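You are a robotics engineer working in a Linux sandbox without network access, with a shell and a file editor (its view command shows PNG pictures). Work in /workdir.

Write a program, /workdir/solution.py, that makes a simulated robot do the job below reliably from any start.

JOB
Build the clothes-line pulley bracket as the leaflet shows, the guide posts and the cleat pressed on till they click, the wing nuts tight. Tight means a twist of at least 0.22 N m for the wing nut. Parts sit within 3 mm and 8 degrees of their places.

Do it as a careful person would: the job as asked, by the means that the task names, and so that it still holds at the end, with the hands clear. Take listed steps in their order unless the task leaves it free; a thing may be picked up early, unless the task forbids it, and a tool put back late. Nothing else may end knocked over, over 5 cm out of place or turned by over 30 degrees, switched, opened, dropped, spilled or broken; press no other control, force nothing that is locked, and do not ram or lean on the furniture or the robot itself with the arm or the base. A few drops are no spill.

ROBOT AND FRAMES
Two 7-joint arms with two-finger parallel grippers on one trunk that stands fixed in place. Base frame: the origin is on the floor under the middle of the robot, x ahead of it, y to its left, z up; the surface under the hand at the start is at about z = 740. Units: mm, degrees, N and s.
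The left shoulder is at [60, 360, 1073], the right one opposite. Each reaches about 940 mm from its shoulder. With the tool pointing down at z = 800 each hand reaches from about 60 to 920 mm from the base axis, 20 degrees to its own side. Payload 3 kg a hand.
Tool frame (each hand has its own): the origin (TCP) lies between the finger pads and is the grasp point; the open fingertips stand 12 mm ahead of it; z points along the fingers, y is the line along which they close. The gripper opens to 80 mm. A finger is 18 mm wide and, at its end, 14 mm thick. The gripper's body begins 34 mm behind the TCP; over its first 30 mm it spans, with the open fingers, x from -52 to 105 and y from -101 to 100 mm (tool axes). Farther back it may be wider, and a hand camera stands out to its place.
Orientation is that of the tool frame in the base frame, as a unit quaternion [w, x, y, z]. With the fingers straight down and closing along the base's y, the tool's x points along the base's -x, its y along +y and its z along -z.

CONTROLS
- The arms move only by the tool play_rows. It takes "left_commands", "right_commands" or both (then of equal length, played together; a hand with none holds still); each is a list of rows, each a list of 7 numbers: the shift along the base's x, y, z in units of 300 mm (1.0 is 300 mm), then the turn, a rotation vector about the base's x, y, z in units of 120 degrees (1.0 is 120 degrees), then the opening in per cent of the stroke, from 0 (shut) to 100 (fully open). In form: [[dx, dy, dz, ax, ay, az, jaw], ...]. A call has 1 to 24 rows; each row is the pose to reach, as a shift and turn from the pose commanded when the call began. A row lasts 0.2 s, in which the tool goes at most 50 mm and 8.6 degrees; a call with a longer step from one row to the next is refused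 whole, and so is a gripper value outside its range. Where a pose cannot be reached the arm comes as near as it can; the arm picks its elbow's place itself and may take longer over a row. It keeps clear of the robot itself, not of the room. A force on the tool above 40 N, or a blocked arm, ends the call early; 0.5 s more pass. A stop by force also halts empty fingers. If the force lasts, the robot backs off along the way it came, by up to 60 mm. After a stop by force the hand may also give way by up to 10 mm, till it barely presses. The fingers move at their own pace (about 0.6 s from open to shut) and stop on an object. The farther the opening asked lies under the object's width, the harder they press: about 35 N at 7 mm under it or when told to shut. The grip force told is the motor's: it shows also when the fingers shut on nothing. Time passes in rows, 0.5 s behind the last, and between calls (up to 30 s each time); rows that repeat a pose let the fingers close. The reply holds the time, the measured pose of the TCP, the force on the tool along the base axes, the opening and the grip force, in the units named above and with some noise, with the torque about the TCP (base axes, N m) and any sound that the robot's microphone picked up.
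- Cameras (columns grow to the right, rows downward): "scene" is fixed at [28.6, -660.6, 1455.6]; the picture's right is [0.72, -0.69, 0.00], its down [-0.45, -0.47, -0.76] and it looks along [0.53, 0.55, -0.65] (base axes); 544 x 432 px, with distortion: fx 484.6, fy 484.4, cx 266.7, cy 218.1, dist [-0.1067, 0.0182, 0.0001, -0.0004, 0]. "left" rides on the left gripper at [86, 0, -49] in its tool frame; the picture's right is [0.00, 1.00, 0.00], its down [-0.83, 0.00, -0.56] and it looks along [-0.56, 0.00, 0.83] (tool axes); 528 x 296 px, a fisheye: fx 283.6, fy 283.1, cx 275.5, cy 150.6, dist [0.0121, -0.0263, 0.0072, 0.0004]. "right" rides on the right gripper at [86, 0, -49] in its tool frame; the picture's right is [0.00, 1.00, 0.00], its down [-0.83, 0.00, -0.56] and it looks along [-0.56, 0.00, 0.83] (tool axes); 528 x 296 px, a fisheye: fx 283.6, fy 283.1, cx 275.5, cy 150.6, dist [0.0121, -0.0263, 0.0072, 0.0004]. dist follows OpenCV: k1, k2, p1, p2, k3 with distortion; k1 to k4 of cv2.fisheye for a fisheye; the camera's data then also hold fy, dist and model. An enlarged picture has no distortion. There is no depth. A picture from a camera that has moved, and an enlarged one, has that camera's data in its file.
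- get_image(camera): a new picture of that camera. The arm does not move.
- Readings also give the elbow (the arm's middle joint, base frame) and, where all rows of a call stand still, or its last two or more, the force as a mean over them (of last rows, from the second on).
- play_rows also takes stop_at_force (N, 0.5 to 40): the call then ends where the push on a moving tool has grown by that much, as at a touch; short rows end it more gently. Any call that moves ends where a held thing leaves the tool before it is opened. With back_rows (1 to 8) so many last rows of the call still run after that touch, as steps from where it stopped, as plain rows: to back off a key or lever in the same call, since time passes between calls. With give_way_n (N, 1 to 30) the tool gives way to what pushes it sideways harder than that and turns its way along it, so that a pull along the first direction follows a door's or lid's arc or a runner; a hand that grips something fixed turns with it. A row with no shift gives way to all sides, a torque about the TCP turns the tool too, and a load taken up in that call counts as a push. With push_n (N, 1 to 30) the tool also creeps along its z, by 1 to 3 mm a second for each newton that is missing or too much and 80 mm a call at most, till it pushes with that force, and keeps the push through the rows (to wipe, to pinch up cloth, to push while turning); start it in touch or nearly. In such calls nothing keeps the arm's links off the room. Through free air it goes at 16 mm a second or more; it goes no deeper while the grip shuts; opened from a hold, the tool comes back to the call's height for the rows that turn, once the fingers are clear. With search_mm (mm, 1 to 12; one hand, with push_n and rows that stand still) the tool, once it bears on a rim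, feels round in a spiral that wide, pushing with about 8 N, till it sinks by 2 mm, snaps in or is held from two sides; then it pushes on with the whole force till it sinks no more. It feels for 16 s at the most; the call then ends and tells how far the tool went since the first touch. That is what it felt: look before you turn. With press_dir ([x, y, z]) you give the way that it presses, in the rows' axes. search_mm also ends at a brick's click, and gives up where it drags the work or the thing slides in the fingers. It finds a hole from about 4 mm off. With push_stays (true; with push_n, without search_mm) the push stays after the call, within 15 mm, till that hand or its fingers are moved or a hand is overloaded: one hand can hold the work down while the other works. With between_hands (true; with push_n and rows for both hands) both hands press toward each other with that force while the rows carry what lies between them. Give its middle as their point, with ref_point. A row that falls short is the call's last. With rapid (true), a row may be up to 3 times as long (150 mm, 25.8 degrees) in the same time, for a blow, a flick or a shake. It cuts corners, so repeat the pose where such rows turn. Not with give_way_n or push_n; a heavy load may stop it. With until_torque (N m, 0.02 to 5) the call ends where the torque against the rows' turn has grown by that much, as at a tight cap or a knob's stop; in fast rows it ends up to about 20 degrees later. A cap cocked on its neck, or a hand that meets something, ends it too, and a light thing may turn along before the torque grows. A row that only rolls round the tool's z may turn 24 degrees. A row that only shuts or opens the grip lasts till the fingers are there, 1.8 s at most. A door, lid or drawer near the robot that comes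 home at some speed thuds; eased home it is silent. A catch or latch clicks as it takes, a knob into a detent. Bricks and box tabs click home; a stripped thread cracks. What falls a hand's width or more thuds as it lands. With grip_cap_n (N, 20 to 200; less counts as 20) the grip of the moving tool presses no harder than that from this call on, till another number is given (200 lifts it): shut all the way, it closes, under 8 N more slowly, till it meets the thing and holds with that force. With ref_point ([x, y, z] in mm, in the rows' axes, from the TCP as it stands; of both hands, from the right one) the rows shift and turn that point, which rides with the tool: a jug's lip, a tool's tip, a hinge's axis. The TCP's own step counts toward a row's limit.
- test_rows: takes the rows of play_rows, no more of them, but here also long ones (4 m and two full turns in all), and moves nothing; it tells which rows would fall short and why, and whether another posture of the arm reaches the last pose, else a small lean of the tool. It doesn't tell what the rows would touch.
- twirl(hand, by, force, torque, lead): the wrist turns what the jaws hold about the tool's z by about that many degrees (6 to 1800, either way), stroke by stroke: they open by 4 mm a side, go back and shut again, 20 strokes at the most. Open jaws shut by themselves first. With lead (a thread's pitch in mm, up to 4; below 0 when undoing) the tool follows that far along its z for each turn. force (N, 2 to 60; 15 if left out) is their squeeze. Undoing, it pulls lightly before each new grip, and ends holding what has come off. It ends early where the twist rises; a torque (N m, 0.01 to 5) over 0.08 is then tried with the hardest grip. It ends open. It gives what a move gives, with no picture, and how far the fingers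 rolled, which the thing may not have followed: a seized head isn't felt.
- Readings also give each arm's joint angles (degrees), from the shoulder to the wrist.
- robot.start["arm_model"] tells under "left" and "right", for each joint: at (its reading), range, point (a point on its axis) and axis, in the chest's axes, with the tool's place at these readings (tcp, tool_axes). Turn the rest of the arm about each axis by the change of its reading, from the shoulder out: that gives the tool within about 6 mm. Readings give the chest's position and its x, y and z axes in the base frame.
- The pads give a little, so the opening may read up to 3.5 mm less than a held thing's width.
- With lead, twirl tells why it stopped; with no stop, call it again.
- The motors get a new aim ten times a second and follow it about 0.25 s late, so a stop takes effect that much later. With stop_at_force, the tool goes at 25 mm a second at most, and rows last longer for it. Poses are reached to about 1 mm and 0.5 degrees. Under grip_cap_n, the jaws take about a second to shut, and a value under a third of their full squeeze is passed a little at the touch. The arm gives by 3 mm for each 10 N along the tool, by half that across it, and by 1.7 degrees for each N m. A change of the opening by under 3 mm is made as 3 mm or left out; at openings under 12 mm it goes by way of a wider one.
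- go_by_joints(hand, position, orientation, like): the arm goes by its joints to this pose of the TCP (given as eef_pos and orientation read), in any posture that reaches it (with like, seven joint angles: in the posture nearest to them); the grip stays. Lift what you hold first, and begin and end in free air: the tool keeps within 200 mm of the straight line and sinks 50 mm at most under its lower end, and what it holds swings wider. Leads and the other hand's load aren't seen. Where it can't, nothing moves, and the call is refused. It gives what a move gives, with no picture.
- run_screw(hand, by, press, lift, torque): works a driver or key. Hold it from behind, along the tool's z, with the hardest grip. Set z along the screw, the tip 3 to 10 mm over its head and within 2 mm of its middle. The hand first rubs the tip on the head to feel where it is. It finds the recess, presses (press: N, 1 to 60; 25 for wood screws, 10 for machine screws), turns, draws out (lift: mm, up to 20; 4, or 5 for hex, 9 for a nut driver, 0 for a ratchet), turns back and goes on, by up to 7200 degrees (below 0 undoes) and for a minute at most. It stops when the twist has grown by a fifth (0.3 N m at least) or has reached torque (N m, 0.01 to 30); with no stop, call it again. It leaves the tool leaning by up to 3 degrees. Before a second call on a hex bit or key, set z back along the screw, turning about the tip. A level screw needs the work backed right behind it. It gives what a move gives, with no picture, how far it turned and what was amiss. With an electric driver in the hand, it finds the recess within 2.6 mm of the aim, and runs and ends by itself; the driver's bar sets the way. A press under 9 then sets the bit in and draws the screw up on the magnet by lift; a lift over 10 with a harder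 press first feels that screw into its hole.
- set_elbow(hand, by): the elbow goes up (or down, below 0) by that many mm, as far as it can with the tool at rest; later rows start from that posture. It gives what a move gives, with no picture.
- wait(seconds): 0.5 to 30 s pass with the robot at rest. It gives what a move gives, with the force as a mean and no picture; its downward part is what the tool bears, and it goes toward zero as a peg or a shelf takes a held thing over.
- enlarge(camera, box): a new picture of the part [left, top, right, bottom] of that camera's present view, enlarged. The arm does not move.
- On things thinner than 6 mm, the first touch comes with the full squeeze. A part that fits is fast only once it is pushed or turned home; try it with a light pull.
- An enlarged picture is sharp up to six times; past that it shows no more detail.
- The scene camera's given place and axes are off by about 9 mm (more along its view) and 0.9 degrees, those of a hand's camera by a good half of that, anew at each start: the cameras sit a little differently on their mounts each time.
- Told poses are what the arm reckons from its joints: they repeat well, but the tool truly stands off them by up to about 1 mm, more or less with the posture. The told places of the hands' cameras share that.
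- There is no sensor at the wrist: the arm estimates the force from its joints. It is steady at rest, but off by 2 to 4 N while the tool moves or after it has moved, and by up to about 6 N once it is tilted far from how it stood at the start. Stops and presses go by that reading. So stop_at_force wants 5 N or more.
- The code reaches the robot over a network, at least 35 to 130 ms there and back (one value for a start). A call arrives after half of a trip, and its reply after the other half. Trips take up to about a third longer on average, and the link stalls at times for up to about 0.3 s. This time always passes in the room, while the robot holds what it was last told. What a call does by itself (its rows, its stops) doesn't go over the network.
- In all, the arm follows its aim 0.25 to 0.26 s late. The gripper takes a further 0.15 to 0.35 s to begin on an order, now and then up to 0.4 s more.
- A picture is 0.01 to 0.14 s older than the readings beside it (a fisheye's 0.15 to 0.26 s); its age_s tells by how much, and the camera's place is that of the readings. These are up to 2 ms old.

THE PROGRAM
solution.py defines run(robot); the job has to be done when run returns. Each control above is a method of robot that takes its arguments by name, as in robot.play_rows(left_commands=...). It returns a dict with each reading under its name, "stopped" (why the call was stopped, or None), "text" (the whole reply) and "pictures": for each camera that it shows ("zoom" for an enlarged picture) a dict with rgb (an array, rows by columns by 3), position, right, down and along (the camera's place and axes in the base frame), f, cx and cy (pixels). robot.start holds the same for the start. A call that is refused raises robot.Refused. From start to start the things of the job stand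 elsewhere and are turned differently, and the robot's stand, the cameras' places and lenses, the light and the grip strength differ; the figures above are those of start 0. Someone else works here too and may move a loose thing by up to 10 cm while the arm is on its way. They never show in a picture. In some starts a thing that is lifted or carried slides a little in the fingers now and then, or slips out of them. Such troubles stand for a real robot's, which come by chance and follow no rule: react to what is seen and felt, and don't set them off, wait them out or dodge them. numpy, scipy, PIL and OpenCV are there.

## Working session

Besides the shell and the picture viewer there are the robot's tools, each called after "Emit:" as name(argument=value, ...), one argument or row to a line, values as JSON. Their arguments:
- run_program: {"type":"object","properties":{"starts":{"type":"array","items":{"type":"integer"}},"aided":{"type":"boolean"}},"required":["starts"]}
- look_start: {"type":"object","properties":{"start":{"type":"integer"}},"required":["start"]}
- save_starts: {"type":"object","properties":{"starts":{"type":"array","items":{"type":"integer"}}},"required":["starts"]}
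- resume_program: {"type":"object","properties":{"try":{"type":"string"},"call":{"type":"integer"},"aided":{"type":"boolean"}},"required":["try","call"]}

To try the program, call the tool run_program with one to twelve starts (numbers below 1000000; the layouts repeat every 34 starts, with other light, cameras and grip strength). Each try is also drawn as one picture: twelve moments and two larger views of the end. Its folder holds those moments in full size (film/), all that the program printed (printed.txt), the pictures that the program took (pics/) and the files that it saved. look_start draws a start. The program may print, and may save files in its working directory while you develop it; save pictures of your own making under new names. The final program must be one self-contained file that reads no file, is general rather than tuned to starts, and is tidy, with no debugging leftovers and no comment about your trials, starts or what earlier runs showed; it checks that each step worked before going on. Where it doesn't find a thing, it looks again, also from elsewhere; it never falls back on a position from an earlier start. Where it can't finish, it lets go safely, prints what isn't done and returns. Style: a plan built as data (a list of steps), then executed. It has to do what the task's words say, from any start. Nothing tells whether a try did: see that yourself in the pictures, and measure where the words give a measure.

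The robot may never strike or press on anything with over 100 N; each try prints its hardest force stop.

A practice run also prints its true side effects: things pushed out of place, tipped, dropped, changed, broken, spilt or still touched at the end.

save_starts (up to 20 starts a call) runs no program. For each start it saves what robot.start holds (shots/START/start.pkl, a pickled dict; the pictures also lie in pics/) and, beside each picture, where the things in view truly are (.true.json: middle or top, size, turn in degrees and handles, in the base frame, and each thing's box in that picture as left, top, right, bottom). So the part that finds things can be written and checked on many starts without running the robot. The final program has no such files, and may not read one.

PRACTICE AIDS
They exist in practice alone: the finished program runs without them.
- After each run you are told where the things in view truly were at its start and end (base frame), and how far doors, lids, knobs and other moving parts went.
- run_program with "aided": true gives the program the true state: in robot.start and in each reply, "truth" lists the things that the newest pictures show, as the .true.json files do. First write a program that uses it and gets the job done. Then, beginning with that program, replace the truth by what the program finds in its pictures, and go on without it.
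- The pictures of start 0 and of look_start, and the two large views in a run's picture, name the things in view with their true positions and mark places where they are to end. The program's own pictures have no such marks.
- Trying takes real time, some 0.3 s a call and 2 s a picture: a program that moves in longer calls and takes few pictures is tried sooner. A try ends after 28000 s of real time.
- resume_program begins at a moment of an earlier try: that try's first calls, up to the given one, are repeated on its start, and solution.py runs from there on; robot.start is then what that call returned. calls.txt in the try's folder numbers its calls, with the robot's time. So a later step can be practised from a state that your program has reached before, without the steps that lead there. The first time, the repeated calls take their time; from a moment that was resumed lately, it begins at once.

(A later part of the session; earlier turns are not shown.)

```bash
cd /workdir; cat runs/029_start129/printed.txt; grep -n "STEP cleat" runs/029_start129/log.txt; n=$(grep -n "STEP cleat" runs/029_start129/log.txt | head -1 | cut -d: -f1); tail -n +$n runs/029_start129/log.txt | cut -c1-190 | head -120
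```

```text
post at -80 mm: the fingers did not get the post
bar at 0 mm: the bar slipped out
nut at -40 mm: the fingers did not get the nut
cleat at 176 mm: the cleat slipped out
cleat at 176 mm: the fingers did not get the cleat
cleat at 176 mm: the fingers did not get the cleat
cleat at 176 mm: the fingers did not get the cleat
cleat at 176 mm: the fingers did not get the cleat
cleat at 176 mm: the fingers did not get the cleat
cleat at 176 mm: the fingers did not get the cleat
cleat at 176 mm: the fingers did not get the cleat
Not done: cleat at 176 mm
1795 2286.9
2093:STEP cleat 176.0 call 1526 t 1944.5
2154:STEP cleat 176.0 call 1577 t 2012.6
2193:STEP cleat 176.0 call 1611 t 2053.1
2232:STEP cleat 176.0 call 1645 t 2094.7
2271:STEP cleat 176.0 call 1679 t 2135.5
2310:STEP cleat 176.0 call 1713 t 2177.5
2349:STEP cleat 176.0 call 1747 t 2219.6
2388:STEP cleat 176.0 call 1781 t 2259.8
STEP cleat 176.0 call 1526 t 1944.5
   #1527 1947.4 r play1  p=[452.3, 152.3, 890.2] F=[1.7, 0.4, -1.9] M=-0.13 w=49.8 g=0.1  
   #1528 1950.8 r go_b  p=[771.8, -358.1, 890.0] F=[0.4, 1.3, -3.2] M=-0.07 w=49.8 g=0.0  
   #1529 1951.9 r wait {'seconds': 0.5} p=[771.9, -357.8, 890.0] F=[-0.1, 1.1, -3.3] M=-0.06 w=49.8 g=0.1  
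   #1530 zoom right
measure cleat True 0.96 (761.1,-353.9,747.5|yaw72.8 lean90.0 to-17)
   #1531 1954.0 r go_b  p=[784.6, -361.1, 889.4] F=[0.0, 0.5, -0.7] M=0.03 w=49.8 g=0.0  
   #1532 1955.1 r wait {'seconds': 0.5} p=[784.6, -361.2, 889.5] F=[0.0, 0.3, -0.8] M=0.04 w=49.8 g=0.1  
   #1533 zoom right
measure cleat True 0.98 (760.7,-353.8,747.5|yaw72.8 lean90.0 to-17)
   #1534 1956.4 r play1  p=[784.6, -361.2, 889.5] F=[-0.2, 0.2, -0.7] M=0.04 w=69.7 g=0.1  
   #1535 1957.7 r play4  p=[783.8, -360.7, 778.4] F=[1.0, -1.8, -0.1] M=-0.08 w=69.7 g=0.1  
   #1536 1960.3 r play10 {'stop_at_force': 7.0} p=[783.7, -361.1, 754.5] F=[1.4, -0.8, -0.9] M=0.1 w=69.7 g=0.0  
   #1537 1961.9 r play1  p=[783.7, -361.2, 754.6] F=[1.3, -0.7, -0.8] M=0.09 w=55.3 g=30.7  
   #1538 1963.2 r play4  p=[783.8, -361.2, 889.9] F=[0.9, 0.7, -1.4] M=0.06 w=55.3 g=30.7  
pick right cleat tilt -10 w=55.3
   #1539 1964.5 r go_b  p=[711.5, -299.9, 889.7] F=[2.9, -0.7, -0.3] M=-0.01 w=55.3 g=30.7  
   #1540 1965.9 r play4  p=[711.3, -300.2, 777.9] F=[1.7, 0.8, -1.5] M=0.26 w=55.3 g=30.5  
   #1541 1968.4 r play10 {'stop_at_force': 6} p=[712.1, -300.0, 754.7] F=[0.6, -0.7, 2.2] M=0.04 w=55.3 g=31.0  
   #1542 1969.6 r play1  p=[712.1, -300.0, 754.7] F=[0.4, -0.6, 1.2] M=0.05 w=70.3 g=0.0  
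   #1543 1970.9 r play4  p=[711.1, -300.0, 890.0] F=[1.4, 0.5, -0.2] M=-0.02 w=70.3 g=0.0  
put (688.0,-300.0,747.5|yaw90.0 lean90.0 to-0)
   #1544 1972.1 r play3  p=[700.5, -300.1, 890.0] F=[0.9, 1.2, -0.6] M=0.01 w=70.3 g=0.0  
   #1545 1973.1 r wait {'seconds': 0.5} p=[700.6, -300.1, 890.0] F=[1.0, 1.2, -0.7] M=0.0 w=70.3 g=0.1  
   #1546 zoom right
measure cleat True 0.97 (687.7,-300.2,747.5|yaw89.9 lean90.0 to-0)
   #1547 1978.4 r go_b  p=[713.5, -300.4, 889.4] F=[0.5, 0.1, -0.9] M=0.05 w=70.3 g=0.1  
   #1548 1979.5 r wait {'seconds': 0.5} p=[713.6, -300.4, 889.6] F=[0.5, 0.2, -0.8] M=0.07 w=70.3 g=0.1  
   #1549 zoom right
measure cleat True 0.97 (689.2,-300.7,747.5|yaw89.8 lean90.0 to-0)
   #1550 1980.4 r play1  p=[713.6, -300.4, 889.5] F=[0.5, 0.2, -0.7] M=0.06 w=70.3 g=0.2  
   #1551 1981.7 r play4  p=[715.4, -300.8, 779.5] F=[-1.7, 1.5, -1.5] M=-0.09 w=70.3 g=0.1  
   #1552 1984.3 r play10 {'stop_at_force': 7.0} p=[715.1, -301.0, 755.5] F=[1.5, -0.1, -0.1] M=-0.13 w=70.3 g=0.1  
   #1553 1985.9 r play1  p=[715.1, -301.0, 755.4] F=[1.6, -0.2, -0.1] M=-0.13 w=55.3 g=31.3  
   #1554 1987.0 r play3  p=[715.1, -300.9, 889.9] F=[2.1, 1.4, -1.7] M=0.04 w=55.3 g=30.5  
pick right cleat tilt -20 w=55.3
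   #1555 1992.4 r go_b  p=[512.4, -297.4, 890.0] F=[-0.6, 1.2, -2.9] M=-0.01 w=22.4 g=0.1 stopped (right hand): the held thing left the tool; the commanded pose is now the measured one heard
TROUBLE 1555 the cleat slipped out
   #1556 1994.0 r play1  p=[512.4, -297.5, 890.0] F=[-0.6, 1.2, -3.0] M=-0.01 w=69.9 g=0.0  
   #1557 1996.4 r go_b  p=[530.0, -275.2, 1108.8] F=[2.2, 1.3, -0.4] M=0.07 w=69.9 g=0.1  
   #1558 1998.0 r play1  p=[529.9, -275.1, 1110.0] F=[0.9, -0.3, -1.2] M=-0.03 w=80.0 g=0.0  
   #1559 1999.1 r wait {'seconds': 0.5} p=[529.9, -275.1, 1109.9] F=[1.0, -0.2, -1.0] M=-0.03 w=80.0 g=0.0  
   #1560 zoom right
   #1561 zoom right
   #1562 2000.5 r go_b  p=[640.1, -274.9, 1109.8] F=[0.1, 2.0, 0.3] M=-0.06 w=80.0 g=0.1  
   #1563 2001.3 r play1  p=[639.8, -275.0, 1110.1] F=[0.2, 0.5, 0.2] M=-0.05 w=80.0 g=0.1  
   #1564 2002.3 r wait {'seconds': 0.5} p=[639.8, -275.0, 1110.0] F=[0.3, 0.6, 0.3] M=-0.06 w=80.0 g=0.1  
   #1565 zoom right
   #1566 zoom right
   #1567 2004.8 r go_b  p=[329.8, -519.6, 1080.0] F=[2.2, 0.8, -0.5] M=-0.22 w=80.0 g=0.1  
   #1568 2007.2 l go_b  p=[529.9, 274.7, 1110.3] F=[0.1, 1.9, 2.0] M=0.13 w=49.8 g=0.1  
   #1569 2008.3 l play1  p=[529.9, 274.9, 1110.3] F=[0.2, 1.7, 2.1] M=0.13 w=79.8 g=0.1  
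   #1570 2009.3 l wait {'seconds': 0.5} p=[529.9, 274.8, 1110.3] F=[0.1, 1.9, 2.0] M=0.13 w=79.8 g=0.0  
   #1571 zoom left
   #1572 zoom left
   #1573 2010.8 l go_b  p=[640.5, 274.7, 1109.5] F=[-1.3, -1.1, 1.6] M=0.06 w=79.8 g=0.0  
   #1574 2011.5 l play1  p=[640.1, 274.7, 1109.8] F=[-0.9, -1.4, 1.6] M=0.01 w=79.8 g=0.1  
   #1575 2012.6 l wait {'seconds': 0.5} p=[640.1, 274.7, 1109.8] F=[-0.8, -1.3, 1.6] M=0.02 w=79.8 g=0.1  
   #1576 zoom left
   #1577 zoom left
survey (446.5,31.3,740.0|yaw88.3 lean1.1 to4) cleat:0.83@591,-237/180 cleat:0.54@1034,242/90
STEP cleat 176.0 call 1577 t 2012.6
   #1578 2019.3 l go_b  p=[329.6, 520.1, 1080.1] F=[0.9, -0.9, 3.6] M=-0.09 w=79.8 g=0.0  
   #1579 2021.8 r go_b  p=[590.0, -236.9, 889.9] F=[0.8, 0.2, -0.7] M=0.03 w=80.0 g=0.0  
   #1580 2022.8 r wait {'seconds': 0.5} p=[590.4, -237.2, 889.8] F=[1.7, 0.4, -1.8] M=0.03 w=80.0 g=0.2  
   #1581 zoom right
measure cleat True 0.90 (592.0,-235.5,765.5|yaw136.1 lean180.0 to46)
   #1582 2026.0 r go_b  p=[593.0, -234.1, 890.4] F=[-0.9, 1.4, -3.0] M=0.07 w=80.0 g=0.0  
   #1583 2027.0 r wait {'seconds': 0.5} p=[593.2, -234.1, 890.1] F=[0.5, 1.0, -3.5] M=-0.01 w=80.0 g=0.0  
   #1584 zoom right
measure cleat True 0.89 (592.2,-235.5,765.5|yaw136.2 lean180.0 to46)
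   #1585 2028.2 r play1  p=[593.2, -234.2, 890.1] F=[0.5, 0.9, -3.4] M=-0.01 w=69.9 g=0.1  
   #1586 2029.5 r play4  p=[593.7, -233.7, 783.9] F=[-0.1, 2.4, -1.5] M=-0.08 w=69.9 g=0.1  
   #1587 2032.0 r play10 {'stop_at_force': 7.0} p=[593.6, -233.5, 760.4] F=[0.1, 1.9, 1.1] M=0.16 w=69.9 g=0.1  
   #1588 2033.4 r play1  p=[594.8, -233.0, 765.2] F=[1.2, 1.5, 7.3] M=-0.08 w=24.7 g=30.9  
   #1589 2035.3 r play1  p=[594.8, -233.0, 765.5] F=[-0.4, 0.7, -1.2] M=-0.01 w=70.5 g=0.0  
TROUBLE 1589 the fingers did not get the cleat
   #1590 2036.4 r play3  p=[593.3, -234.0, 890.0] F=[0.6, 1.5, -2.5] M=-0.22 w=70.5 g=0.1  
   #1591 2038.3 r go_b  p=[489.7, -204.8, 1110.3] F=[-0.5, 1.6, -1.6] M=-0.14 w=70.5 g=0.1  
   #1592 2039.4 r play1  p=[489.8, -204.7, 1110.4] F=[1.0, 0.9, 0.2] M=-0.13 w=80.0 g=0.0  
   #1593 2040.4 r wait {'seconds': 0.5} p=[489.8, -204.7, 1110.4] F=[1.0, 1.0, 0.2] M=-0.13 w=80.0 g=0.1  
   #1594 zoom right
   #1595 zoom right
   #1596 2041.9 r go_b  p=[600.3, -205.4, 1109.5] F=[0.7, 1.1, -1.5] M=-0.09 w=80.0 g=0.0  
   #1597 2042.6 r play1  p=[600.1, -205.3, 1109.7] F=[0.4, 0.9, -0.9] M=-0.07 w=80.0 g=0.0  
   #1598 2043.7 r wait {'seconds': 0.5} p=[600.2, -205.3, 1109.8] F=[0.3, 0.9, -1.0] M=-0.06 w=80.0 g=0.0  
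   #1599 zoom right
   #1600 zoom right
   #1601 2046.1 r go_b  p=[330.0, -520.5, 1080.0] F=[1.2, 0.5, -1.7] M=-0.05 w=80.0 g=0.1  
   #1602 2048.1 l go_b  p=[490.5, 344.6, 1109.7] F=[-1.7, 0.8, 3.2] M=0.04 w=79.8 g=0.0  
   #1603 2048.8 l play1  p=[490.2, 344.9, 1109.5] F=[-1.0, -0.2, 2.6] M=-0.03 w=79.8 g=0.1  
   #1604 2049.8 l wait {'seconds': 0.5} p=[490.2, 344.9, 1109.6] F=[-1.2, -0.1, 2.7] M=-0.03 w=79.8 g=0.1  
   #1605 zoom left
   #1606 zoom left
   #1607 2051.3 l go_b  p=[599.6, 344.8, 1109.9] F=[-2.8, -1.7, 1.6] M=-0.15 w=79.8 g=0.1  
   #1608 2052.0 l play1  p=[599.5, 344.9, 1109.9] F=[-2.7, -1.7, 1.9] M=-0.15 w=79.8 g=0.0  
   #1609 2053.1 l wait {'seconds': 0.5} p=[599.5, 344.9, 1109.9] F=[-3.0, -1.9, 1.9] M=-0.16 w=79.8 g=0.0  
   #1610 zoom left
   #1611 zoom left
survey (446.7,31.4,740.0|yaw88.3 lean1.1 to4) cleat:0.77@591,-237/180
STEP cleat 176.0 call 1611 t 2053.1
   #1612 2058.6 l go_b  p=[329.2, 519.6, 1079.7] F=[-1.3, -1.8, 1.7] M=-0.04 w=79.8 g=0.1  
   #1613 2061.1 r go_b  p=[590.4, -236.8, 889.6] F=[1.4, 0.3, -1.8] M=0.24 w=80.0 g=0.1  
   #1614 2062.1 r wait {'seconds': 0.5} p=[590.5, -237.3, 890.1] F=[1.1, 0.7, -2.8] M=0.11 w=80.0 g=0.1  
   #1615 zoom right
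measure cleat True 0.90 (592.5,-235.2,765.5|yaw136.0 lean180.0 to46)
   #1616 2065.4 r go_b  p=[593.6, -233.7, 890.0] F=[2.1, 2.3, -2.7] M=-0.26 w=80.0 g=0.1  
   #1617 2066.4 r wait {'seconds': 0.5} p=[593.8, -233.7, 890.0] F=[2.3, 2.3, -2.7] M=-0.27 w=80.0 g=0.1  
   #1618 zoom right
measure cleat True 0.88 (592.4,-235.3,765.5|yaw136.2 lean180.0 to46)
   #1619 2067.7 r play1  p=[593.9, -234.0, 890.3] F=[-0.8, 1.7, -2.8] M=-0.06 w=69.9 g=0.0  
   #1620 2069.1 r play4  p=[593.4, -234.4, 784.4] F=[-0.1, 0.5, -1.0] M=-0.04 w=69.9 g=0.0  
   #1621 2071.6 r play10 {'stop_at_force': 7.0} p=[594.2, -234.0, 760.8] F=[-0.7, 1.0, -0.7] M=-0.03 w=69.9 g=0.0  
   #1622 2072.9 r play1  p=[595.7, -232.8, 765.4] F=[1.3, 1.7, 11.0] M=-0.15 w=24.7 g=31.2  
   #1623 2075.0 r play1  p=[595.6, -232.7, 765.4] F=[0.9, 0.6, 0.7] M=-0.19 w=69.7 g=0.1  
TROUBLE 1623 the fingers did not get the cleat
   #1624 2076.1 r play3  p=[593.6, -233.9, 889.5] F=[0.2, 0.8, -1.8] M=-0.05 w=69.7 g=0.1  
   #1625 2077.8 r go_b  p=[549.9, -344.4, 1110.0] F=[2.4, 0.3, -2.1] M=-0.05 w=69.7 g=0.1  
   #1626 2078.9 r play1  p=[549.5, -345.0, 1109.7] F=[1.5, 1.1, -1.5] M=-0.04 w=79.8 g=0.0  
   #1627 2079.9 r wait {'seconds': 0.5} p=[549.5, -345.0, 1109.7] F=[1.5, 1.2, -1.6] M=-0.04 w=79.8 g=0.0  
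```

```bash
cd /workdir/dev; cat ends.py; python3 ends.py 029; tail -5 ../runs/029_start135/log.txt | cut -c1-200; ls ../runs/029_start135 | head -20
```

```text
from lib import *
run=int(sys.argv[1]); ims=[]; lab=[]
for d in sorted(glob.glob(f'/workdir/runs/{run:03d}_start*')):
    fs=sorted(glob.glob(d+'/pics/*_zoom.png'),key=lambda f:int(os.path.basename(f).split('_')[0]))
    if fs: ims.append(g(cv2.imread(fs[-2]))); lab.append(d.split('start')[-1])
mont(ims,4,'/workdir/a.png',.6,lab)
   #409 508.9 l play2  p=[544.0, 140.3, 889.8] F=[-0.6, -0.3, -1.3] M=-0.18 w=12.7 g=42.3  stops so far: 2, the hardest at 46 N
   #410 510.1 l wait {'seconds': 0.5} p=[544.0, 140.3, 889.8] F=[-0.5, -0.4, -1.3] M=-0.19 w=12.7 g=41.7  stops so far: 2, the hardest at 46 N
   #411 zoom left
measure_bracket (543.1,100.2,739.8|yaw-90.1 lean0.3 to-23)
TROUBLE 411 the bush sits badly in the fingers
log.txt
pics
printed.txt
solution.py
state122.pkl
state205.pkl
state273.pkl
state319.pkl
state363.pkl
state393.pkl
state40.pkl
```

```bash
cd /workdir/dev; cp ../a.png ../e029.png; python3 show.py 29 129 3 0.9 1549 1581 1584 1618 1651 1685; cat show.py; cat ../runs/029_start135/printed.txt; tail -40 ../runs/029_start135/log.txt | cut -c1-180
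```

```text
from lib import *
# show.py run start cols scale call...
r=(int(sys.argv[1]),int(sys.argv[2])); zm=zmap(r); ims=[];lab=[]
for c in sys.argv[5:]:
    a,b=(c.split('-')*2)[:2]
    for k in zm:
        if int(a)<=k<=int(b): ims.append(g(pic(r,zm[k])['rgb'][:,:,::-1])); lab.append(k)
mont(ims,int(sys.argv[3]),'/workdir/a.png',float(sys.argv[4]),lab)
post at 80 mm: the post sits badly in the fingers
post at 80 mm: the post sits badly in the fingers
bush at -40 mm: the bush sits badly in the fingers
bush at -40 mm: there is no room to set the bush down
bush at -40 mm: there is no room to set the bush down
bush at -40 mm: there is no room to set the bush down
bush at -40 mm: there is no room to set the bush down
bush at -40 mm: there is no room to set the bush down
bush at -40 mm: there is no room to set the bush down
bush at -40 mm: there is no room to set the bush down
While clearing away: there is no room to set the bush down
While clearing away: there is no room to set the bush down
   #384 zoom left
measure_bracket (543.5,100.3,740.4|yaw-90.1 lean0.2 to-25)
   #385 480.2 l play2  p=[543.6, 220.6, 830.6] F=[0.5, 0.0, 0.4] M=0.05 w=12.9 g=41.3  stops so far: 2, the hardest at 46 N
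   #386 481.3 l wait {'seconds': 0.5} p=[543.6, 220.6, 830.7] F=[0.6, 0.0, 0.4] M=0.05 w=12.9 g=42.5  stops so far: 2, the hardest at 46 N
   #387 zoom left
in_hand bush 0.82 [-0.2, -0.1, -0.1, -0.0, 0.0, -0.0]
   #388 486.4 l play21 {'stop_at_force': 7} p=[544.1, 220.2, 777.5] F=[-0.1, 0.6, -0.2] M=-0.04 w=12.9 g=41.4 stopped in row 21 (left hand): the force on the tool changed by as muc
insert foot above seat -0.1
   #389 487.6 l play1  p=[544.1, 220.2, 777.5] F=[-0.2, 0.4, 0.1] M=-0.04 w=37.0 g=0.0  stops so far: 2, the hardest at 46 N
   #390 488.8 l play3  p=[543.8, 220.2, 832.2] F=[0.6, -0.4, -1.5] M=-0.08 w=37.0 g=0.0  stops so far: 2, the hardest at 46 N
   #391 489.8 l wait {'seconds': 0.5} p=[543.8, 220.2, 832.2] F=[0.6, -0.4, -1.5] M=-0.08 w=37.0 g=0.0  stops so far: 2, the hardest at 46 N
   #392 zoom left
measure_bracket (543.5,100.1,740.2|yaw-90.1 lean0.2 to-28)
   #393 zoom left
seated bush 0.92 [-0.2, -0.2, 0.3, 0.0, 0.0, 0.0]
STEP bush -40.0 call 393 t 489.8
   #394 491.5 l play2  p=[543.4, 220.2, 889.9] F=[1.2, -1.7, -1.9] M=-0.1 w=37.0 g=0.1  stops so far: 2, the hardest at 46 N
   #395 493.7 l go_b  p=[375.6, -84.4, 890.1] F=[1.0, -0.2, -0.6] M=0.01 w=37.0 g=0.1  stops so far: 2, the hardest at 46 N
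   #396 494.8 l wait {'seconds': 0.5} p=[375.9, -84.2, 890.1] F=[0.9, -0.3, -0.5] M=0.01 w=37.0 g=0.1  stops so far: 2, the hardest at 46 N
   #397 zoom left
measure bush True 0.96 (375.7,-84.8,740.0|yaw0.0 lean0.0 to0)
   #398 496.6 l go_b  p=[376.3, -84.5, 890.0] F=[1.0, -1.5, -0.7] M=-0.1 w=37.0 g=0.1  stops so far: 2, the hardest at 46 N
   #399 497.6 l wait {'seconds': 0.5} p=[376.2, -84.6, 890.0] F=[1.1, -1.4, -0.7] M=-0.11 w=37.0 g=0.0  stops so far: 2, the hardest at 46 N
   #400 zoom left
measure bush True 0.96 (375.5,-84.6,740.0|yaw0.0 lean0.0 to0)
   #401 498.6 l play1  p=[376.2, -84.6, 890.0] F=[1.1, -1.4, -0.7] M=-0.11 w=37.0 g=0.0  stops so far: 2, the hardest at 46 N
   #402 499.9 l play4  p=[375.3, -84.7, 781.7] F=[-0.4, 0.8, -0.3] M=-0.1 w=37.0 g=0.0  stops so far: 2, the hardest at 46 N
   #403 502.5 l play10 {'stop_at_force': 7.0} p=[375.4, -84.7, 757.7] F=[-1.3, 0.2, 0.8] M=-0.06 w=37.0 g=0.1  stops so far: 2, the hardest at 46 N
   #404 503.7 l play1  p=[375.4, -84.7, 757.6] F=[-0.5, -0.4, 0.7] M=-0.07 w=12.7 g=42.2  stops so far: 2, the hardest at 46 N
   #405 504.9 l play3  p=[376.1, -84.4, 889.9] F=[-1.7, -1.2, 0.0] M=-0.04 w=12.7 g=42.3  stops so far: 2, the hardest at 46 N
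pick left bush tilt 0 w=12.7
   #406 506.6 l go_b  p=[544.0, 140.5, 889.8] F=[-0.5, -0.3, -1.3] M=-0.19 w=12.7 g=41.9  stops so far: 2, the hardest at 46 N
   #407 507.7 l wait {'seconds': 0.5} p=[544.0, 140.3, 889.8] F=[-0.5, -0.3, -1.2] M=-0.19 w=12.7 g=42.4  stops so far: 2, the hardest at 46 N
   #408 zoom left
in_hand bush 0.81 [7.5, 0.0, -3.8, -0.0, 31.4, 0.0]
   #409 508.9 l play2  p=[544.0, 140.3, 889.8] F=[-0.6, -0.3, -1.3] M=-0.18 w=12.7 g=42.3  stops so far: 2, the hardest at 46 N
   #410 510.1 l wait {'seconds': 0.5} p=[544.0, 140.3, 889.8] F=[-0.5, -0.4, -1.3] M=-0.19 w=12.7 g=41.7  stops so far: 2, the hardest at 46 N
   #411 zoom left
measure_bracket (543.1,100.2,739.8|yaw-90.1 lean0.3 to-23)
TROUBLE 411 the bush sits badly in the fingers
```

View /workdir/e029.png

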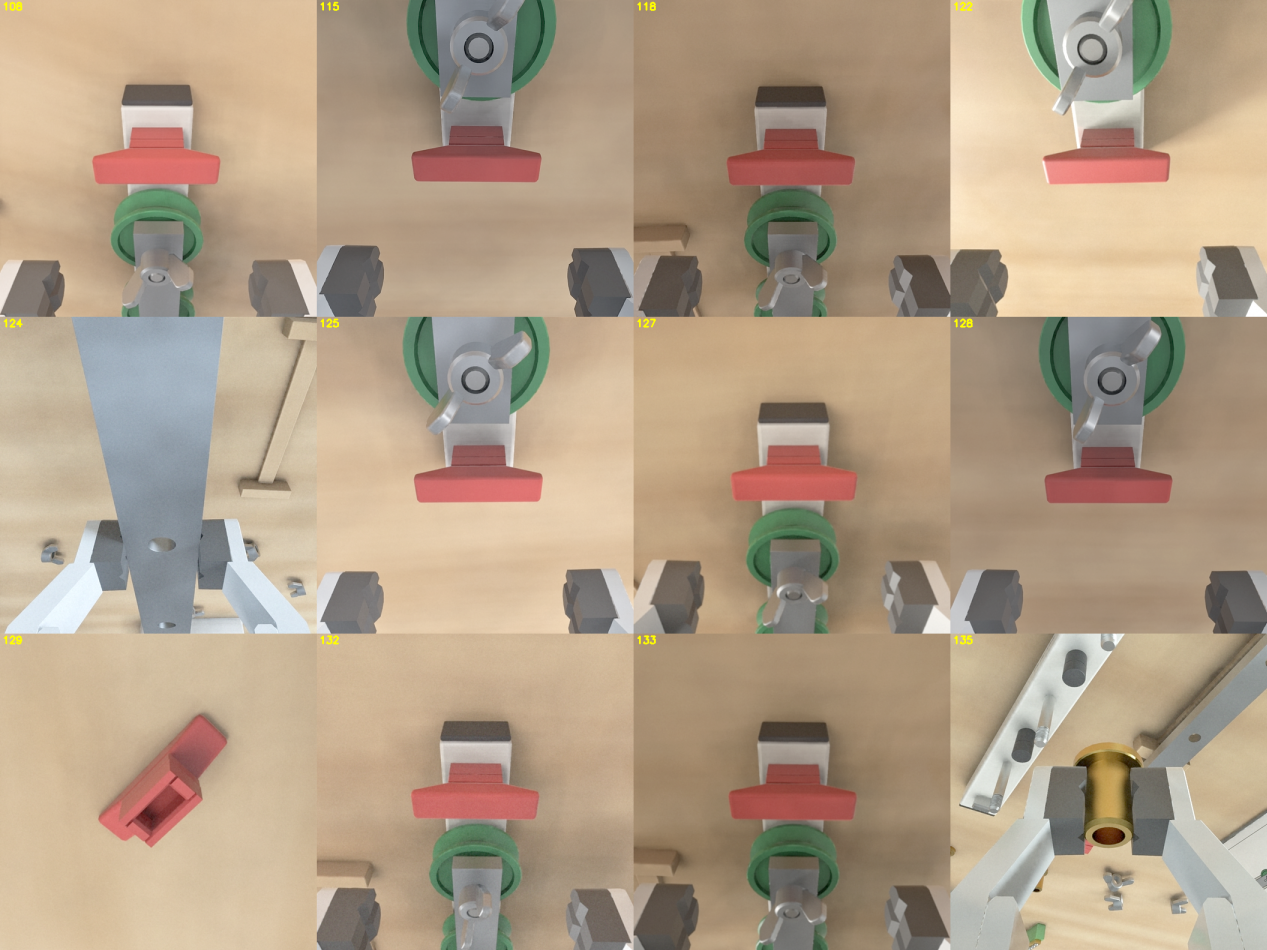

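View /workdir/a.png

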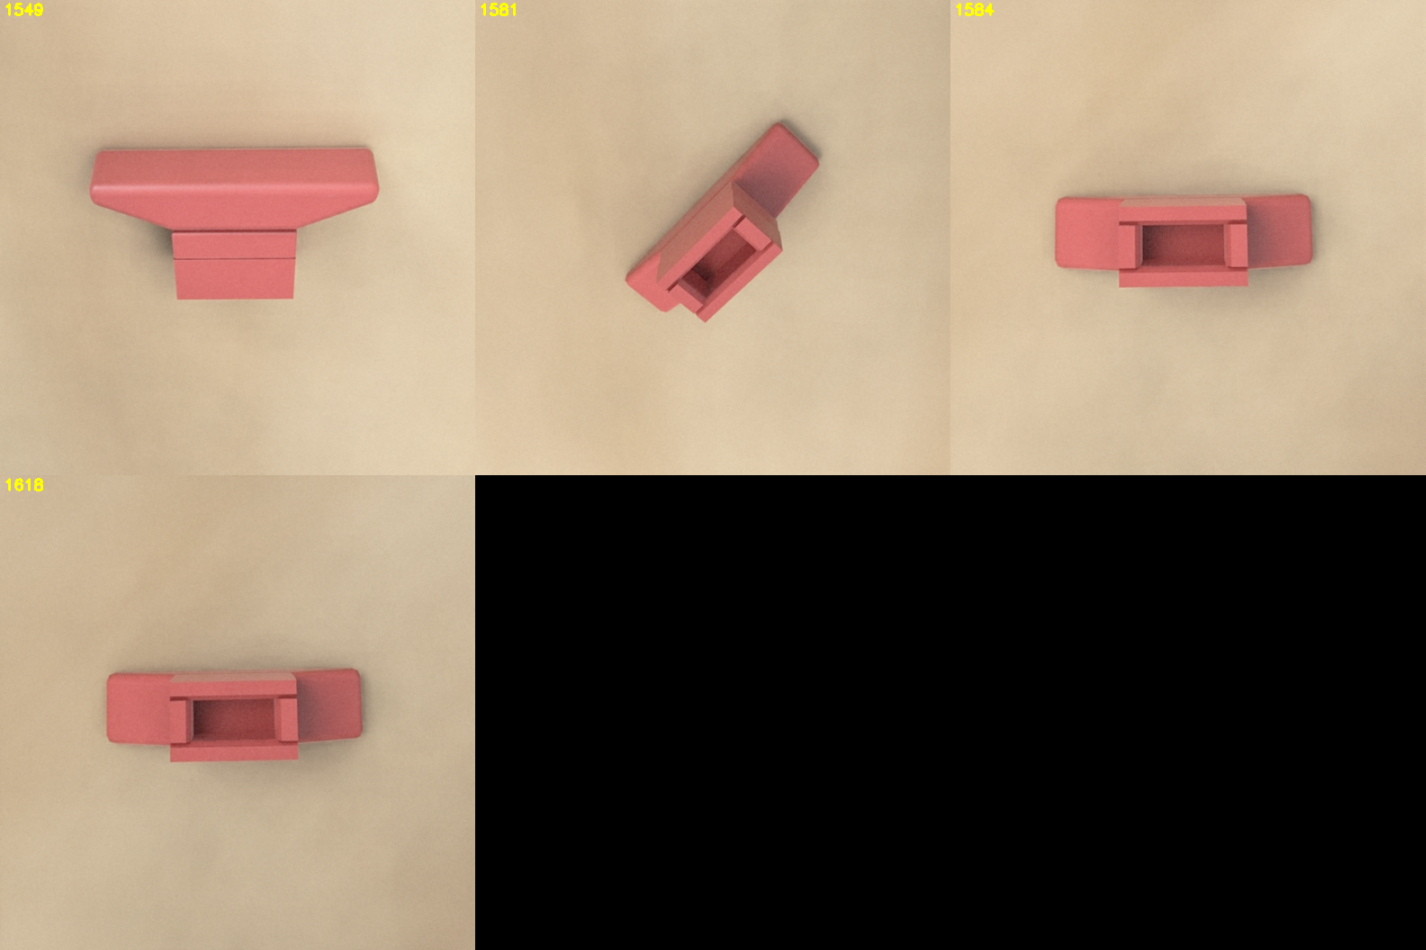

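```bash
cd /workdir/runs; for s in 108 115 118 122 124 125 127 128 129 132 133 135; do grep -h TROUBLE 029_start$s/log.txt | sed "s/^/$s /" | head -6; done; for p in "127 1017" "127 1051"; do set -- $p; grep -B14 "TROUBLE $2" 029_start$1/log.txt | cut -c1-150 | grep -v "wait\|zoom"; done; grep -B12 "TROUBLE.*did not get the \(post\|nut\)" 029_start129/log.txt | cut -c1-150 | grep -v wait; grep -B6 "TROUBLE.*post sits" 029_start135/log.txt | cut -c1-150 | grep -v wait
```

```text
108 TROUBLE 372 the fingers did not get the pulley
115 TROUBLE 54 the fingers did not get the post
118 TROUBLE 217 the fingers did not get the post
122 TROUBLE 318 the fingers did not get the bush
124 TROUBLE 55 the post slipped out
124 TROUBLE 545 the bar sits badly in the fingers
127 TROUBLE 54 the fingers did not get the post
127 TROUBLE 1017 the fingers did not get the nut
127 TROUBLE 1051 the fingers did not get the nut
128 TROUBLE 307 the fingers did not get the bush
128 TROUBLE 462 the pulley slipped out
129 TROUBLE 54 the fingers did not get the post
129 TROUBLE 551 the bar slipped out
129 TROUBLE 853 the fingers did not get the nut
129 TROUBLE 1555 the cleat slipped out
129 TROUBLE 1589 the fingers did not get the cleat
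129 TROUBLE 1623 the fingers did not get the cleat
135 TROUBLE 247 the post sits badly in the fingers
135 TROUBLE 293 the post sits badly in the fingers
135 TROUBLE 411 the bush sits badly in the fingers
   #1006 1327.6 r play1  p=[554.1, 58.4, 889.9] F=[1.1, -1.0, 1.1] M=-0.06 w=49.8 g=0.1  stops so far: 1, the hardest at 42 N
   #1007 1331.0 r go_b  p=[671.3, -329.9, 890.4] F=[0.0, 0.5, 1.2] M=-0.14 w=49.8 g=0.1  stops so far: 1, the hardest at 42 N
measure nut True 0.88 (664.8,-323.3,748.4|yaw46.3 lean90.0 to-44)
   #1010 1334.8 r go_b  p=[671.2, -327.0, 889.9] F=[1.0, -0.7, 0.3] M=0.0 w=49.8 g=0.1  stops so far: 1, the hardest at 42 N
measure nut True 0.95 (666.5,-324.0,748.4|yaw46.7 lean90.0 to-43)
   #1013 1337.3 r play1  p=[671.1, -327.2, 890.2] F=[1.1, -0.8, 0.4] M=0.01 w=42.0 g=0.1  stops so far: 1, the hardest at 42 N
   #1014 1338.7 r play4  p=[673.1, -327.5, 780.2] F=[0.3, -1.4, 0.6] M=-0.09 w=42.0 g=0.1  stops so far: 1, the hardest at 42 N
   #1015 1341.3 r play10 {'stop_at_force': 7.0} p=[673.5, -328.1, 756.6] F=[0.0, -1.0, -0.4] M=0.0 w=42.0 g=0.1  stops so far: 1, the hardest at 42 N
   #1016 1342.7 r play1  p=[674.3, -327.7, 759.1] F=[-0.6, -0.4, 5.8] M=0.01 w=10.5 g=33.9  stops so far: 1, the hardest at 42 N
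   #1017 1344.3 r play1  p=[674.1, -327.7, 759.1] F=[-0.4, -1.1, -0.3] M=0.03 w=41.7 g=0.0  stops so far: 1, the hardest at 42 N
TROUBLE 1017 the fingers did not get the nut
   #1040 1372.2 l go_b  p=[329.7, 520.0, 1080.1] F=[1.3, 0.7, 2.3] M=-0.2 w=79.8 g=0.0  stops so far: 1, the hardest at 42 N
   #1041 1375.0 r go_b  p=[674.8, -328.6, 889.2] F=[-0.3, -0.8, 1.3] M=0.06 w=79.5 g=0.0  stops so far: 1, the hardest at 42 N
measure nut True 0.88 (668.6,-322.4,748.4|yaw46.3 lean90.0 to-44)
   #1044 1378.7 r go_b  p=[674.8, -326.9, 889.7] F=[0.4, -0.4, 0.0] M=0.02 w=79.5 g=0.0  stops so far: 1, the hardest at 42 N
measure nut True 0.96 (670.4,-322.9,748.4|yaw46.2 lean90.0 to-44)
   #1047 1381.2 r play1  p=[675.3, -326.3, 889.9] F=[0.4, -0.5, 0.2] M=0.06 w=41.7 g=0.1  stops so far: 1, the hardest at 42 N
   #1048 1382.6 r play4  p=[676.7, -327.1, 780.0] F=[1.1, -0.4, -0.6] M=-0.02 w=41.7 g=0.1  stops so far: 1, the hardest at 42 N
   #1049 1385.2 r play10 {'stop_at_force': 7.0} p=[677.2, -326.6, 756.0] F=[0.4, -1.2, -0.5] M=0.05 w=41.7 g=0.1  stops so far: 1, the hardest at 42 N
   #1050 1386.2 r play1  p=[678.1, -326.6, 759.2] F=[0.7, -0.8, 2.5] M=0.08 w=10.5 g=34.2 stopped in row 1 (right hand): the force on the tool passed 
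   #1051 1387.2 r play1  p=[678.0, -326.7, 757.9] F=[0.7, -1.5, -0.3] M=0.08 w=41.7 g=0.1  stops so far: 2, the hardest at 42 N
TROUBLE 1051 the fingers did not get the nut
measure post True 0.91 (595.0,178.9,747.0|yaw-106.4 lean90.0 to164)
   #45 50.2 r go_b  p=[329.7, -520.4, 1079.8] F=[1.3, -0.7, -1.2] M=0.06 w=79.8 g=0.1  
   #46 52.5 l go_b  p=[575.4, 184.5, 889.9] F=[-2.2, 0.8, 2.2] M=0.0 w=80.0 g=0.1  
   #48 zoom left
   #49 zoom left
measure post True 0.88 (593.5,180.2,747.0|yaw-106.5 lean90.0 to163)
   #50 55.1 l play1  p=[575.4, 184.5, 890.2] F=[-1.9, 0.2, 1.9] M=0.02 w=28.7 g=0.0  
   #51 56.5 l play4  p=[573.9, 185.9, 779.7] F=[-2.2, -1.3, 0.8] M=0.01 w=28.7 g=0.0  
   #52 59.0 l play10 {'stop_at_force': 7.0} p=[574.6, 185.5, 755.3] F=[-1.0, -1.2, 1.6] M=-0.05 w=28.7 g=0.1  
   #53 60.2 l play1  p=[574.6, 185.5, 755.3] F=[-1.4, -2.2, 1.3] M=0.04 w=0.0 g=23.9  
   #54 61.3 l play1  p=[574.6, 185.5, 755.3] F=[-1.5, -1.9, 1.4] M=0.04 w=29.1 g=0.0  
TROUBLE 54 the fingers did not get the post
--
   #845 zoom right
measure nut True 0.89 (409.0,-272.0,748.4|yaw91.6 lean90.0 to2)
   #846 1057.4 r go_b  p=[416.6, -269.7, 890.0] F=[0.0, 1.3, -2.4] M=-0.18 w=49.8 g=0.1  
   #848 zoom right
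measure nut True 0.93 (409.5,-272.1,748.4|yaw91.7 lean90.0 to2)
   #849 1059.8 r play1  p=[416.6, -269.8, 890.0] F=[0.1, 1.4, -2.4] M=-0.19 w=40.9 g=0.1  
   #850 1061.1 r play4  p=[417.2, -270.4, 780.2] F=[-0.4, 0.7, -0.3] M=-0.11 w=40.9 g=0.0  
   #851 1063.7 r play10 {'stop_at_force': 7.0} p=[417.2, -270.2, 756.2] F=[-0.1, 1.1, -0.8] M=0.06 w=40.9 g=0.0  
   #852 1064.8 r play1  p=[418.0, -269.4, 759.3] F=[-2.3, 1.2, 10.1] M=-0.2 w=10.6 g=31.0  
   #853 1066.4 r play1  p=[417.9, -269.4, 759.3] F=[-0.3, -0.3, -1.2] M=-0.31 w=40.7 g=0.1  
TROUBLE 853 the fingers did not get the nut
   #244 zoom left
in_hand post 0.94 [3.8, -0.0, -2.0, 0.0, 15.2, -0.0]
   #245 313.6 l play2  p=[545.4, 19.7, 889.8] F=[-0.7, -1.8, 0.4] M=0.05 w=13.2 g=42.4  stops so far: 2, the hardest at 46 N
   #247 zoom left
measure_bracket (543.8,100.4,739.9|yaw-90.1 lean0.2 to-93)
TROUBLE 247 the post sits badly in the fingers
--
   #290 zoom left
in_hand post 0.91 [3.9, -0.0, -2.2, 0.0, 15.1, -0.0]
   #291 370.4 l play2  p=[543.8, 19.2, 889.8] F=[0.9, 0.2, -0.8] M=-0.02 w=13.2 g=41.7  stops so far: 2, the hardest at 46 N
   #293 zoom left
measure_bracket (543.8,100.6,739.9|yaw-90.1 lean0.2 to-88)
TROUBLE 293 the post sits badly in the fingers
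```

```bash
cd /workdir/dev; cat nuts.py; python3 nuts.py 029 2>&1 | cut -c1-220 | head -70
```

```text
import sys,re,glob,numpy as np
for f in sorted(glob.glob(f'/workdir/runs/{int(sys.argv[1]):03d}_start*/log.txt')):
    out=[]; step=''; clicks=[]
    for l in open(f):
        if l.startswith('STEP'):
            step=l.split()[1]
            if step=='nut': out.append('\n   '+l.split()[2]+':')
            if step in('post','cleat'): clicks.append(step[0]+':')
        if step in('post','cleat') and l.startswith('   #') and ('snap' in l or 'click' in l): clicks[-1]+='C'
        if step in('post','cleat') and l.startswith('seated'): clicks[-1]+=l.split(',')[2].strip()+','
        if step!='nut': continue
        if l.startswith('seated nut'):
            v=eval(l[l.index('['):]); out.append(f'h{v[2]:.1f}/{v[5]:.0f}')
        if l.startswith('run_down'): out.append('R'+l.split()[1]+('' if 'True' in l else '!'))
        if l.startswith('snug'): out.append('S'+('!' if 'True' in l else ''))
        if l.startswith('firm_up'): out.append('F='+l.split()[3])
        if l.startswith('TROUBLE'): out.append('<'+l[8:40].strip()+'>')
    print(f.split('/')[-2],' '.join(clicks),' '.join(out))
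029_start108 p:1.9,C0.8, p:C0.6, p:1.7,C0.8, c:1.5,C0.1, 
   -120.0: h7.0/4 R5 h4.1/122 R5 h0.8/127 S h0.2/111 S! h-0.1/160 F=0.39 h-0.1/135 
   -40.0: h6.3/174 R5 h3.6/111 R4 h1.0/114 S h0.4/109 S h-0.2/103 S! h-0.4/156 F=0.43 h-0.6/130 
   40.0: h6.1/172 R5 h3.6/108 R4 h0.9/110 S h0.2/104 S h-0.5/98 S! h-0.8/148 F=0.64 h-0.8/125 
   120.0: h6.3/169 R5 h3.8/107 R4 h1.2/108 S h0.5/102 S h-0.2/96 S! h-0.5/145 F=0.69 h-0.4/121
029_start115 p: p:1.7,C0.4, p:1.4,C0.2, p:1.8,C0.7, c:1.7,C0.8, 
   -120.0: h7.0/29 R5 h4.1/147 R5 h0.9/154 S h0.1/139 S! h-0.1/8 F=0.66 h-0.9/166 
   -40.0: h7.5/2 R5 h4.7/125 R5 h1.7/132 R1 h1.1/133 S! h0.4/159 F=0.64 h0.6/134 
   40.0: h6.1/19 R5 h3.5/137 R4 h1.0/144 S h0.3/124 S h-0.5/130 S! h-1.3/-2 F=0.72 h-0.7/157 
   120.0: h6.4/15 R5 h3.5/132 R4 h1.1/139 S h-0.0/123 S h-0.3/129 S! h-0.6/170 F=0.74 h-0.8/149
029_start118 p:1.7,C0.7, p:1.6,C0.5, p: p:1.6,C0.4, c:1.8,C0.4, 
   -120.0: h6.7/14 R5 h4.2/136 R5 h1.0/142 S h0.3/128 S! h0.3/166 F=0.55 h0.1/141 
   -40.0: h7.1/30 R5 h4.1/148 R5 h1.0/152 S! h1.3/126 F=0.32 h1.0/99 
   40.0: h7.2/4 R5 h4.5/125 R5 h1.6/132 S h0.6/116 S! h0.3/161 F=0.53 h0.4/136 
   120.0: h7.6/-2 R5 h5.0/120 R5 h1.8/127 R1 h1.1/128 S! h0.7/144 F=0.67 h0.6/125
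029_start122 p:1.9,C0.5, p:1.5,C0.4, p:1.6,C0.4, c:0.9,C-0.4, 
   -120.0: h6.6/-2 R5 h3.5/114 R4 h0.9/121 S h-0.0/106 S h-0.6/111 S! h-0.6/158 F=0.56 h-0.8/135 
   -40.0: h8.3/15 R5 h5.6/132 R5 h2.5/136 R2 h1.1/138 S! h0.4/-3 F=0.63 h0.6/151 
   40.0: h6.0/10 R5 h3.1/132 R3 h1.5/134 S h0.8/118 S h0.0/126 S h-0.7/121 S! h-0.8/166 F=0.62 h-0.9/140 
   120.0: h6.3/15 R5 h3.4/137 R3 h1.6/140 R1 h1.0/141 S h0.3/128 S h-0.6/126 S! h-0.4/171 F=0.47 h-0.8/145
029_start124 p: p:1.9,C0.7, p:1.5,C0.4, p:1.7,C0.4, 
029_start125 p:1.7,C0.5, p:1.7,C0.3, p:2.0,C0.5, c:2.6,C0.8, 
   -120.0: h7.1/48 R5 h4.1/167 R5 h0.9/171 S h0.3/154 S! h0.1/5 F=0.61 h0.3/162 
   -40.0: h7.0/12 R5 h4.4/133 R5 h1.2/138 S h0.5/124 S! h-0.1/162 F=0.50 h0.1/139 
   40.0: h7.3/10 R5 h4.4/128 R5 h1.4/133 S h0.6/116 S! h0.1/164 F=0.61 h0.4/139 
   120.0: h7.6/5 R5 h4.6/122 R5 h1.7/125 R1 h1.0/126 S! h0.4/156 F=0.48 h0.4/133
029_start127 p: p:1.5,C0.4, p:1.2,C0.3, p:1.4,C0.5, c:1.0,C-0.2, 
   -120.0: h7.4/38 R5 h3.6/151 R4 h1.9/160 R1 h1.2/161 S h0.9/148 S! h0.5/4 F=0.59 h0.2/165 
   -40.0: h6.9/12 R5 h4.4/133 R5 h1.2/140 S h0.3/128 S h-0.2/128 S! h0.3/110 F=0.66 h0.3/87 
   40.0: <1017 the fingers did not get the> 
   40.0: <1051 the fingers did not get the> 
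   40.0: h6.8/26 R5 h4.2/147 R5 h1.1/154 S h0.1/138 S! h0.1/3 F=0.51 h0.0/158 
   120.0: h7.9/-0 R5 h4.8/123 R5 h1.7/130 R1 h0.9/132 S! h0.3/155 F=0.61 h0.6/130
029_start128 p:1.8,C0.5, p:C0.3, p:1.3,C0.1, c:1.9,C0.6, 
   -120.0: h6.9/40 R5 h4.2/162 R5 h1.2/168 S h0.5/154 S! h0.1/-2 F=0.64 h-0.1/159 
   -40.0: h6.9/32 R5 h4.0/156 R4 h1.6/163 R1 h1.0/169 S h0.3/147 S! h0.1/7 F=0.60 h-0.0/164 
   40.0: h7.4/8 R5 h4.5/130 R5 h1.6/138 S h0.8/125 S! h0.4/164 F=0.62 h0.3/141 
   120.0: h6.4/22 R5 h3.8/144 R4 h1.3/151 S h0.5/136 S h-0.2/134 S! h-0.3/-4 F=0.30 h-0.5/150 F=0.62 h0.7/146
029_start129 p: p:2.3,C0.7, p:1.5,C0.5, p:1.4,C0.4, c: c: c: c: c: c: c: c: 
   -120.0: h6.5/7 R5 h3.7/129 R4 h1.3/136 S h0.6/125 S h-0.0/120 S! h-0.4/166 F=0.50 h-0.5/140 
   -40.0: <853 the fingers did not get the> 
   -40.0: h8.3/21 R5 h5.4/143 R5 h2.2/149 R2 h1.1/155 S! h0.3/176 F=0.70 h0.7/157 
   40.0: h6.1/17 R5! h6.3/162 S h5.9/130 R5 h2.9/139 R3 h0.9/145 S h0.4/132 S h-0.3/130 S! h-0.6/169 F=0.65 h-0.8/144 
   120.0: h6.6/21 R5 h3.7/143 R4 h1.4/150 S h0.7/143 S h-0.0/143 S! h0.1/-6 F=0.67 h-0.2/159
029_start132 p:1.8,C0.2, p:1.3,C0.3, p:1.9,1.5,C0.7, c:1.5,C0.3, 
   -120.0: h7.2/47 R5 h4.2/169 R5 h1.4/-4 S h0.5/161 S! h0.1/26 F=0.54 h0.1/2 
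   -40.0: h6.6/13 R5 h4.2/137 R5 h0.9/144 S h0.3/132 S! h0.1/-2 F=0.78 h-0.2/153 
   40.0: h6.8/9 R5 h4.1/132 R5 h1.0/138 S h0.4/123 S! h0.3/168 F=0.68 h0.1/145 
   120.0: h6.7/25 R5 h4.0/142 R5 h1.0/150 S h0.2/134 S! h0.2/3 F=0.65 h-0.1/163
029_start133 p:1.5,1.6,C0.6, p:1.5,C0.7, p:1.3,C0.0, c:1.8,C0.6, 
   -120.0: h5.8/34 R5 h4.2/157 R5 h0.0/161 S h-0.1/143 S! h-0.4/15 F=0.64 h-1.1/169 
   -40.0: h7.7/8 R5 h4.7/129 R5 h1.8/136 R1 h1.1/138 S! h0.4/157 F=0.55 h0.6/131 
   40.0: h7.8/1 R5 h5.0/123 R5 h1.8/130 R1 h1.2/130 S! h0.4/163 F=0.58 h0.7/137 
   120.0: h8.1/-5 R5 h5.1/113 R5 h1.8/120 R1 h1.3/120 S! h0.5/150 F=0.68 h0.6/127
029_start135 p:1.7,C0.2, p:1.6,C0.3, p: p: p:1.6,C0.6, 
```

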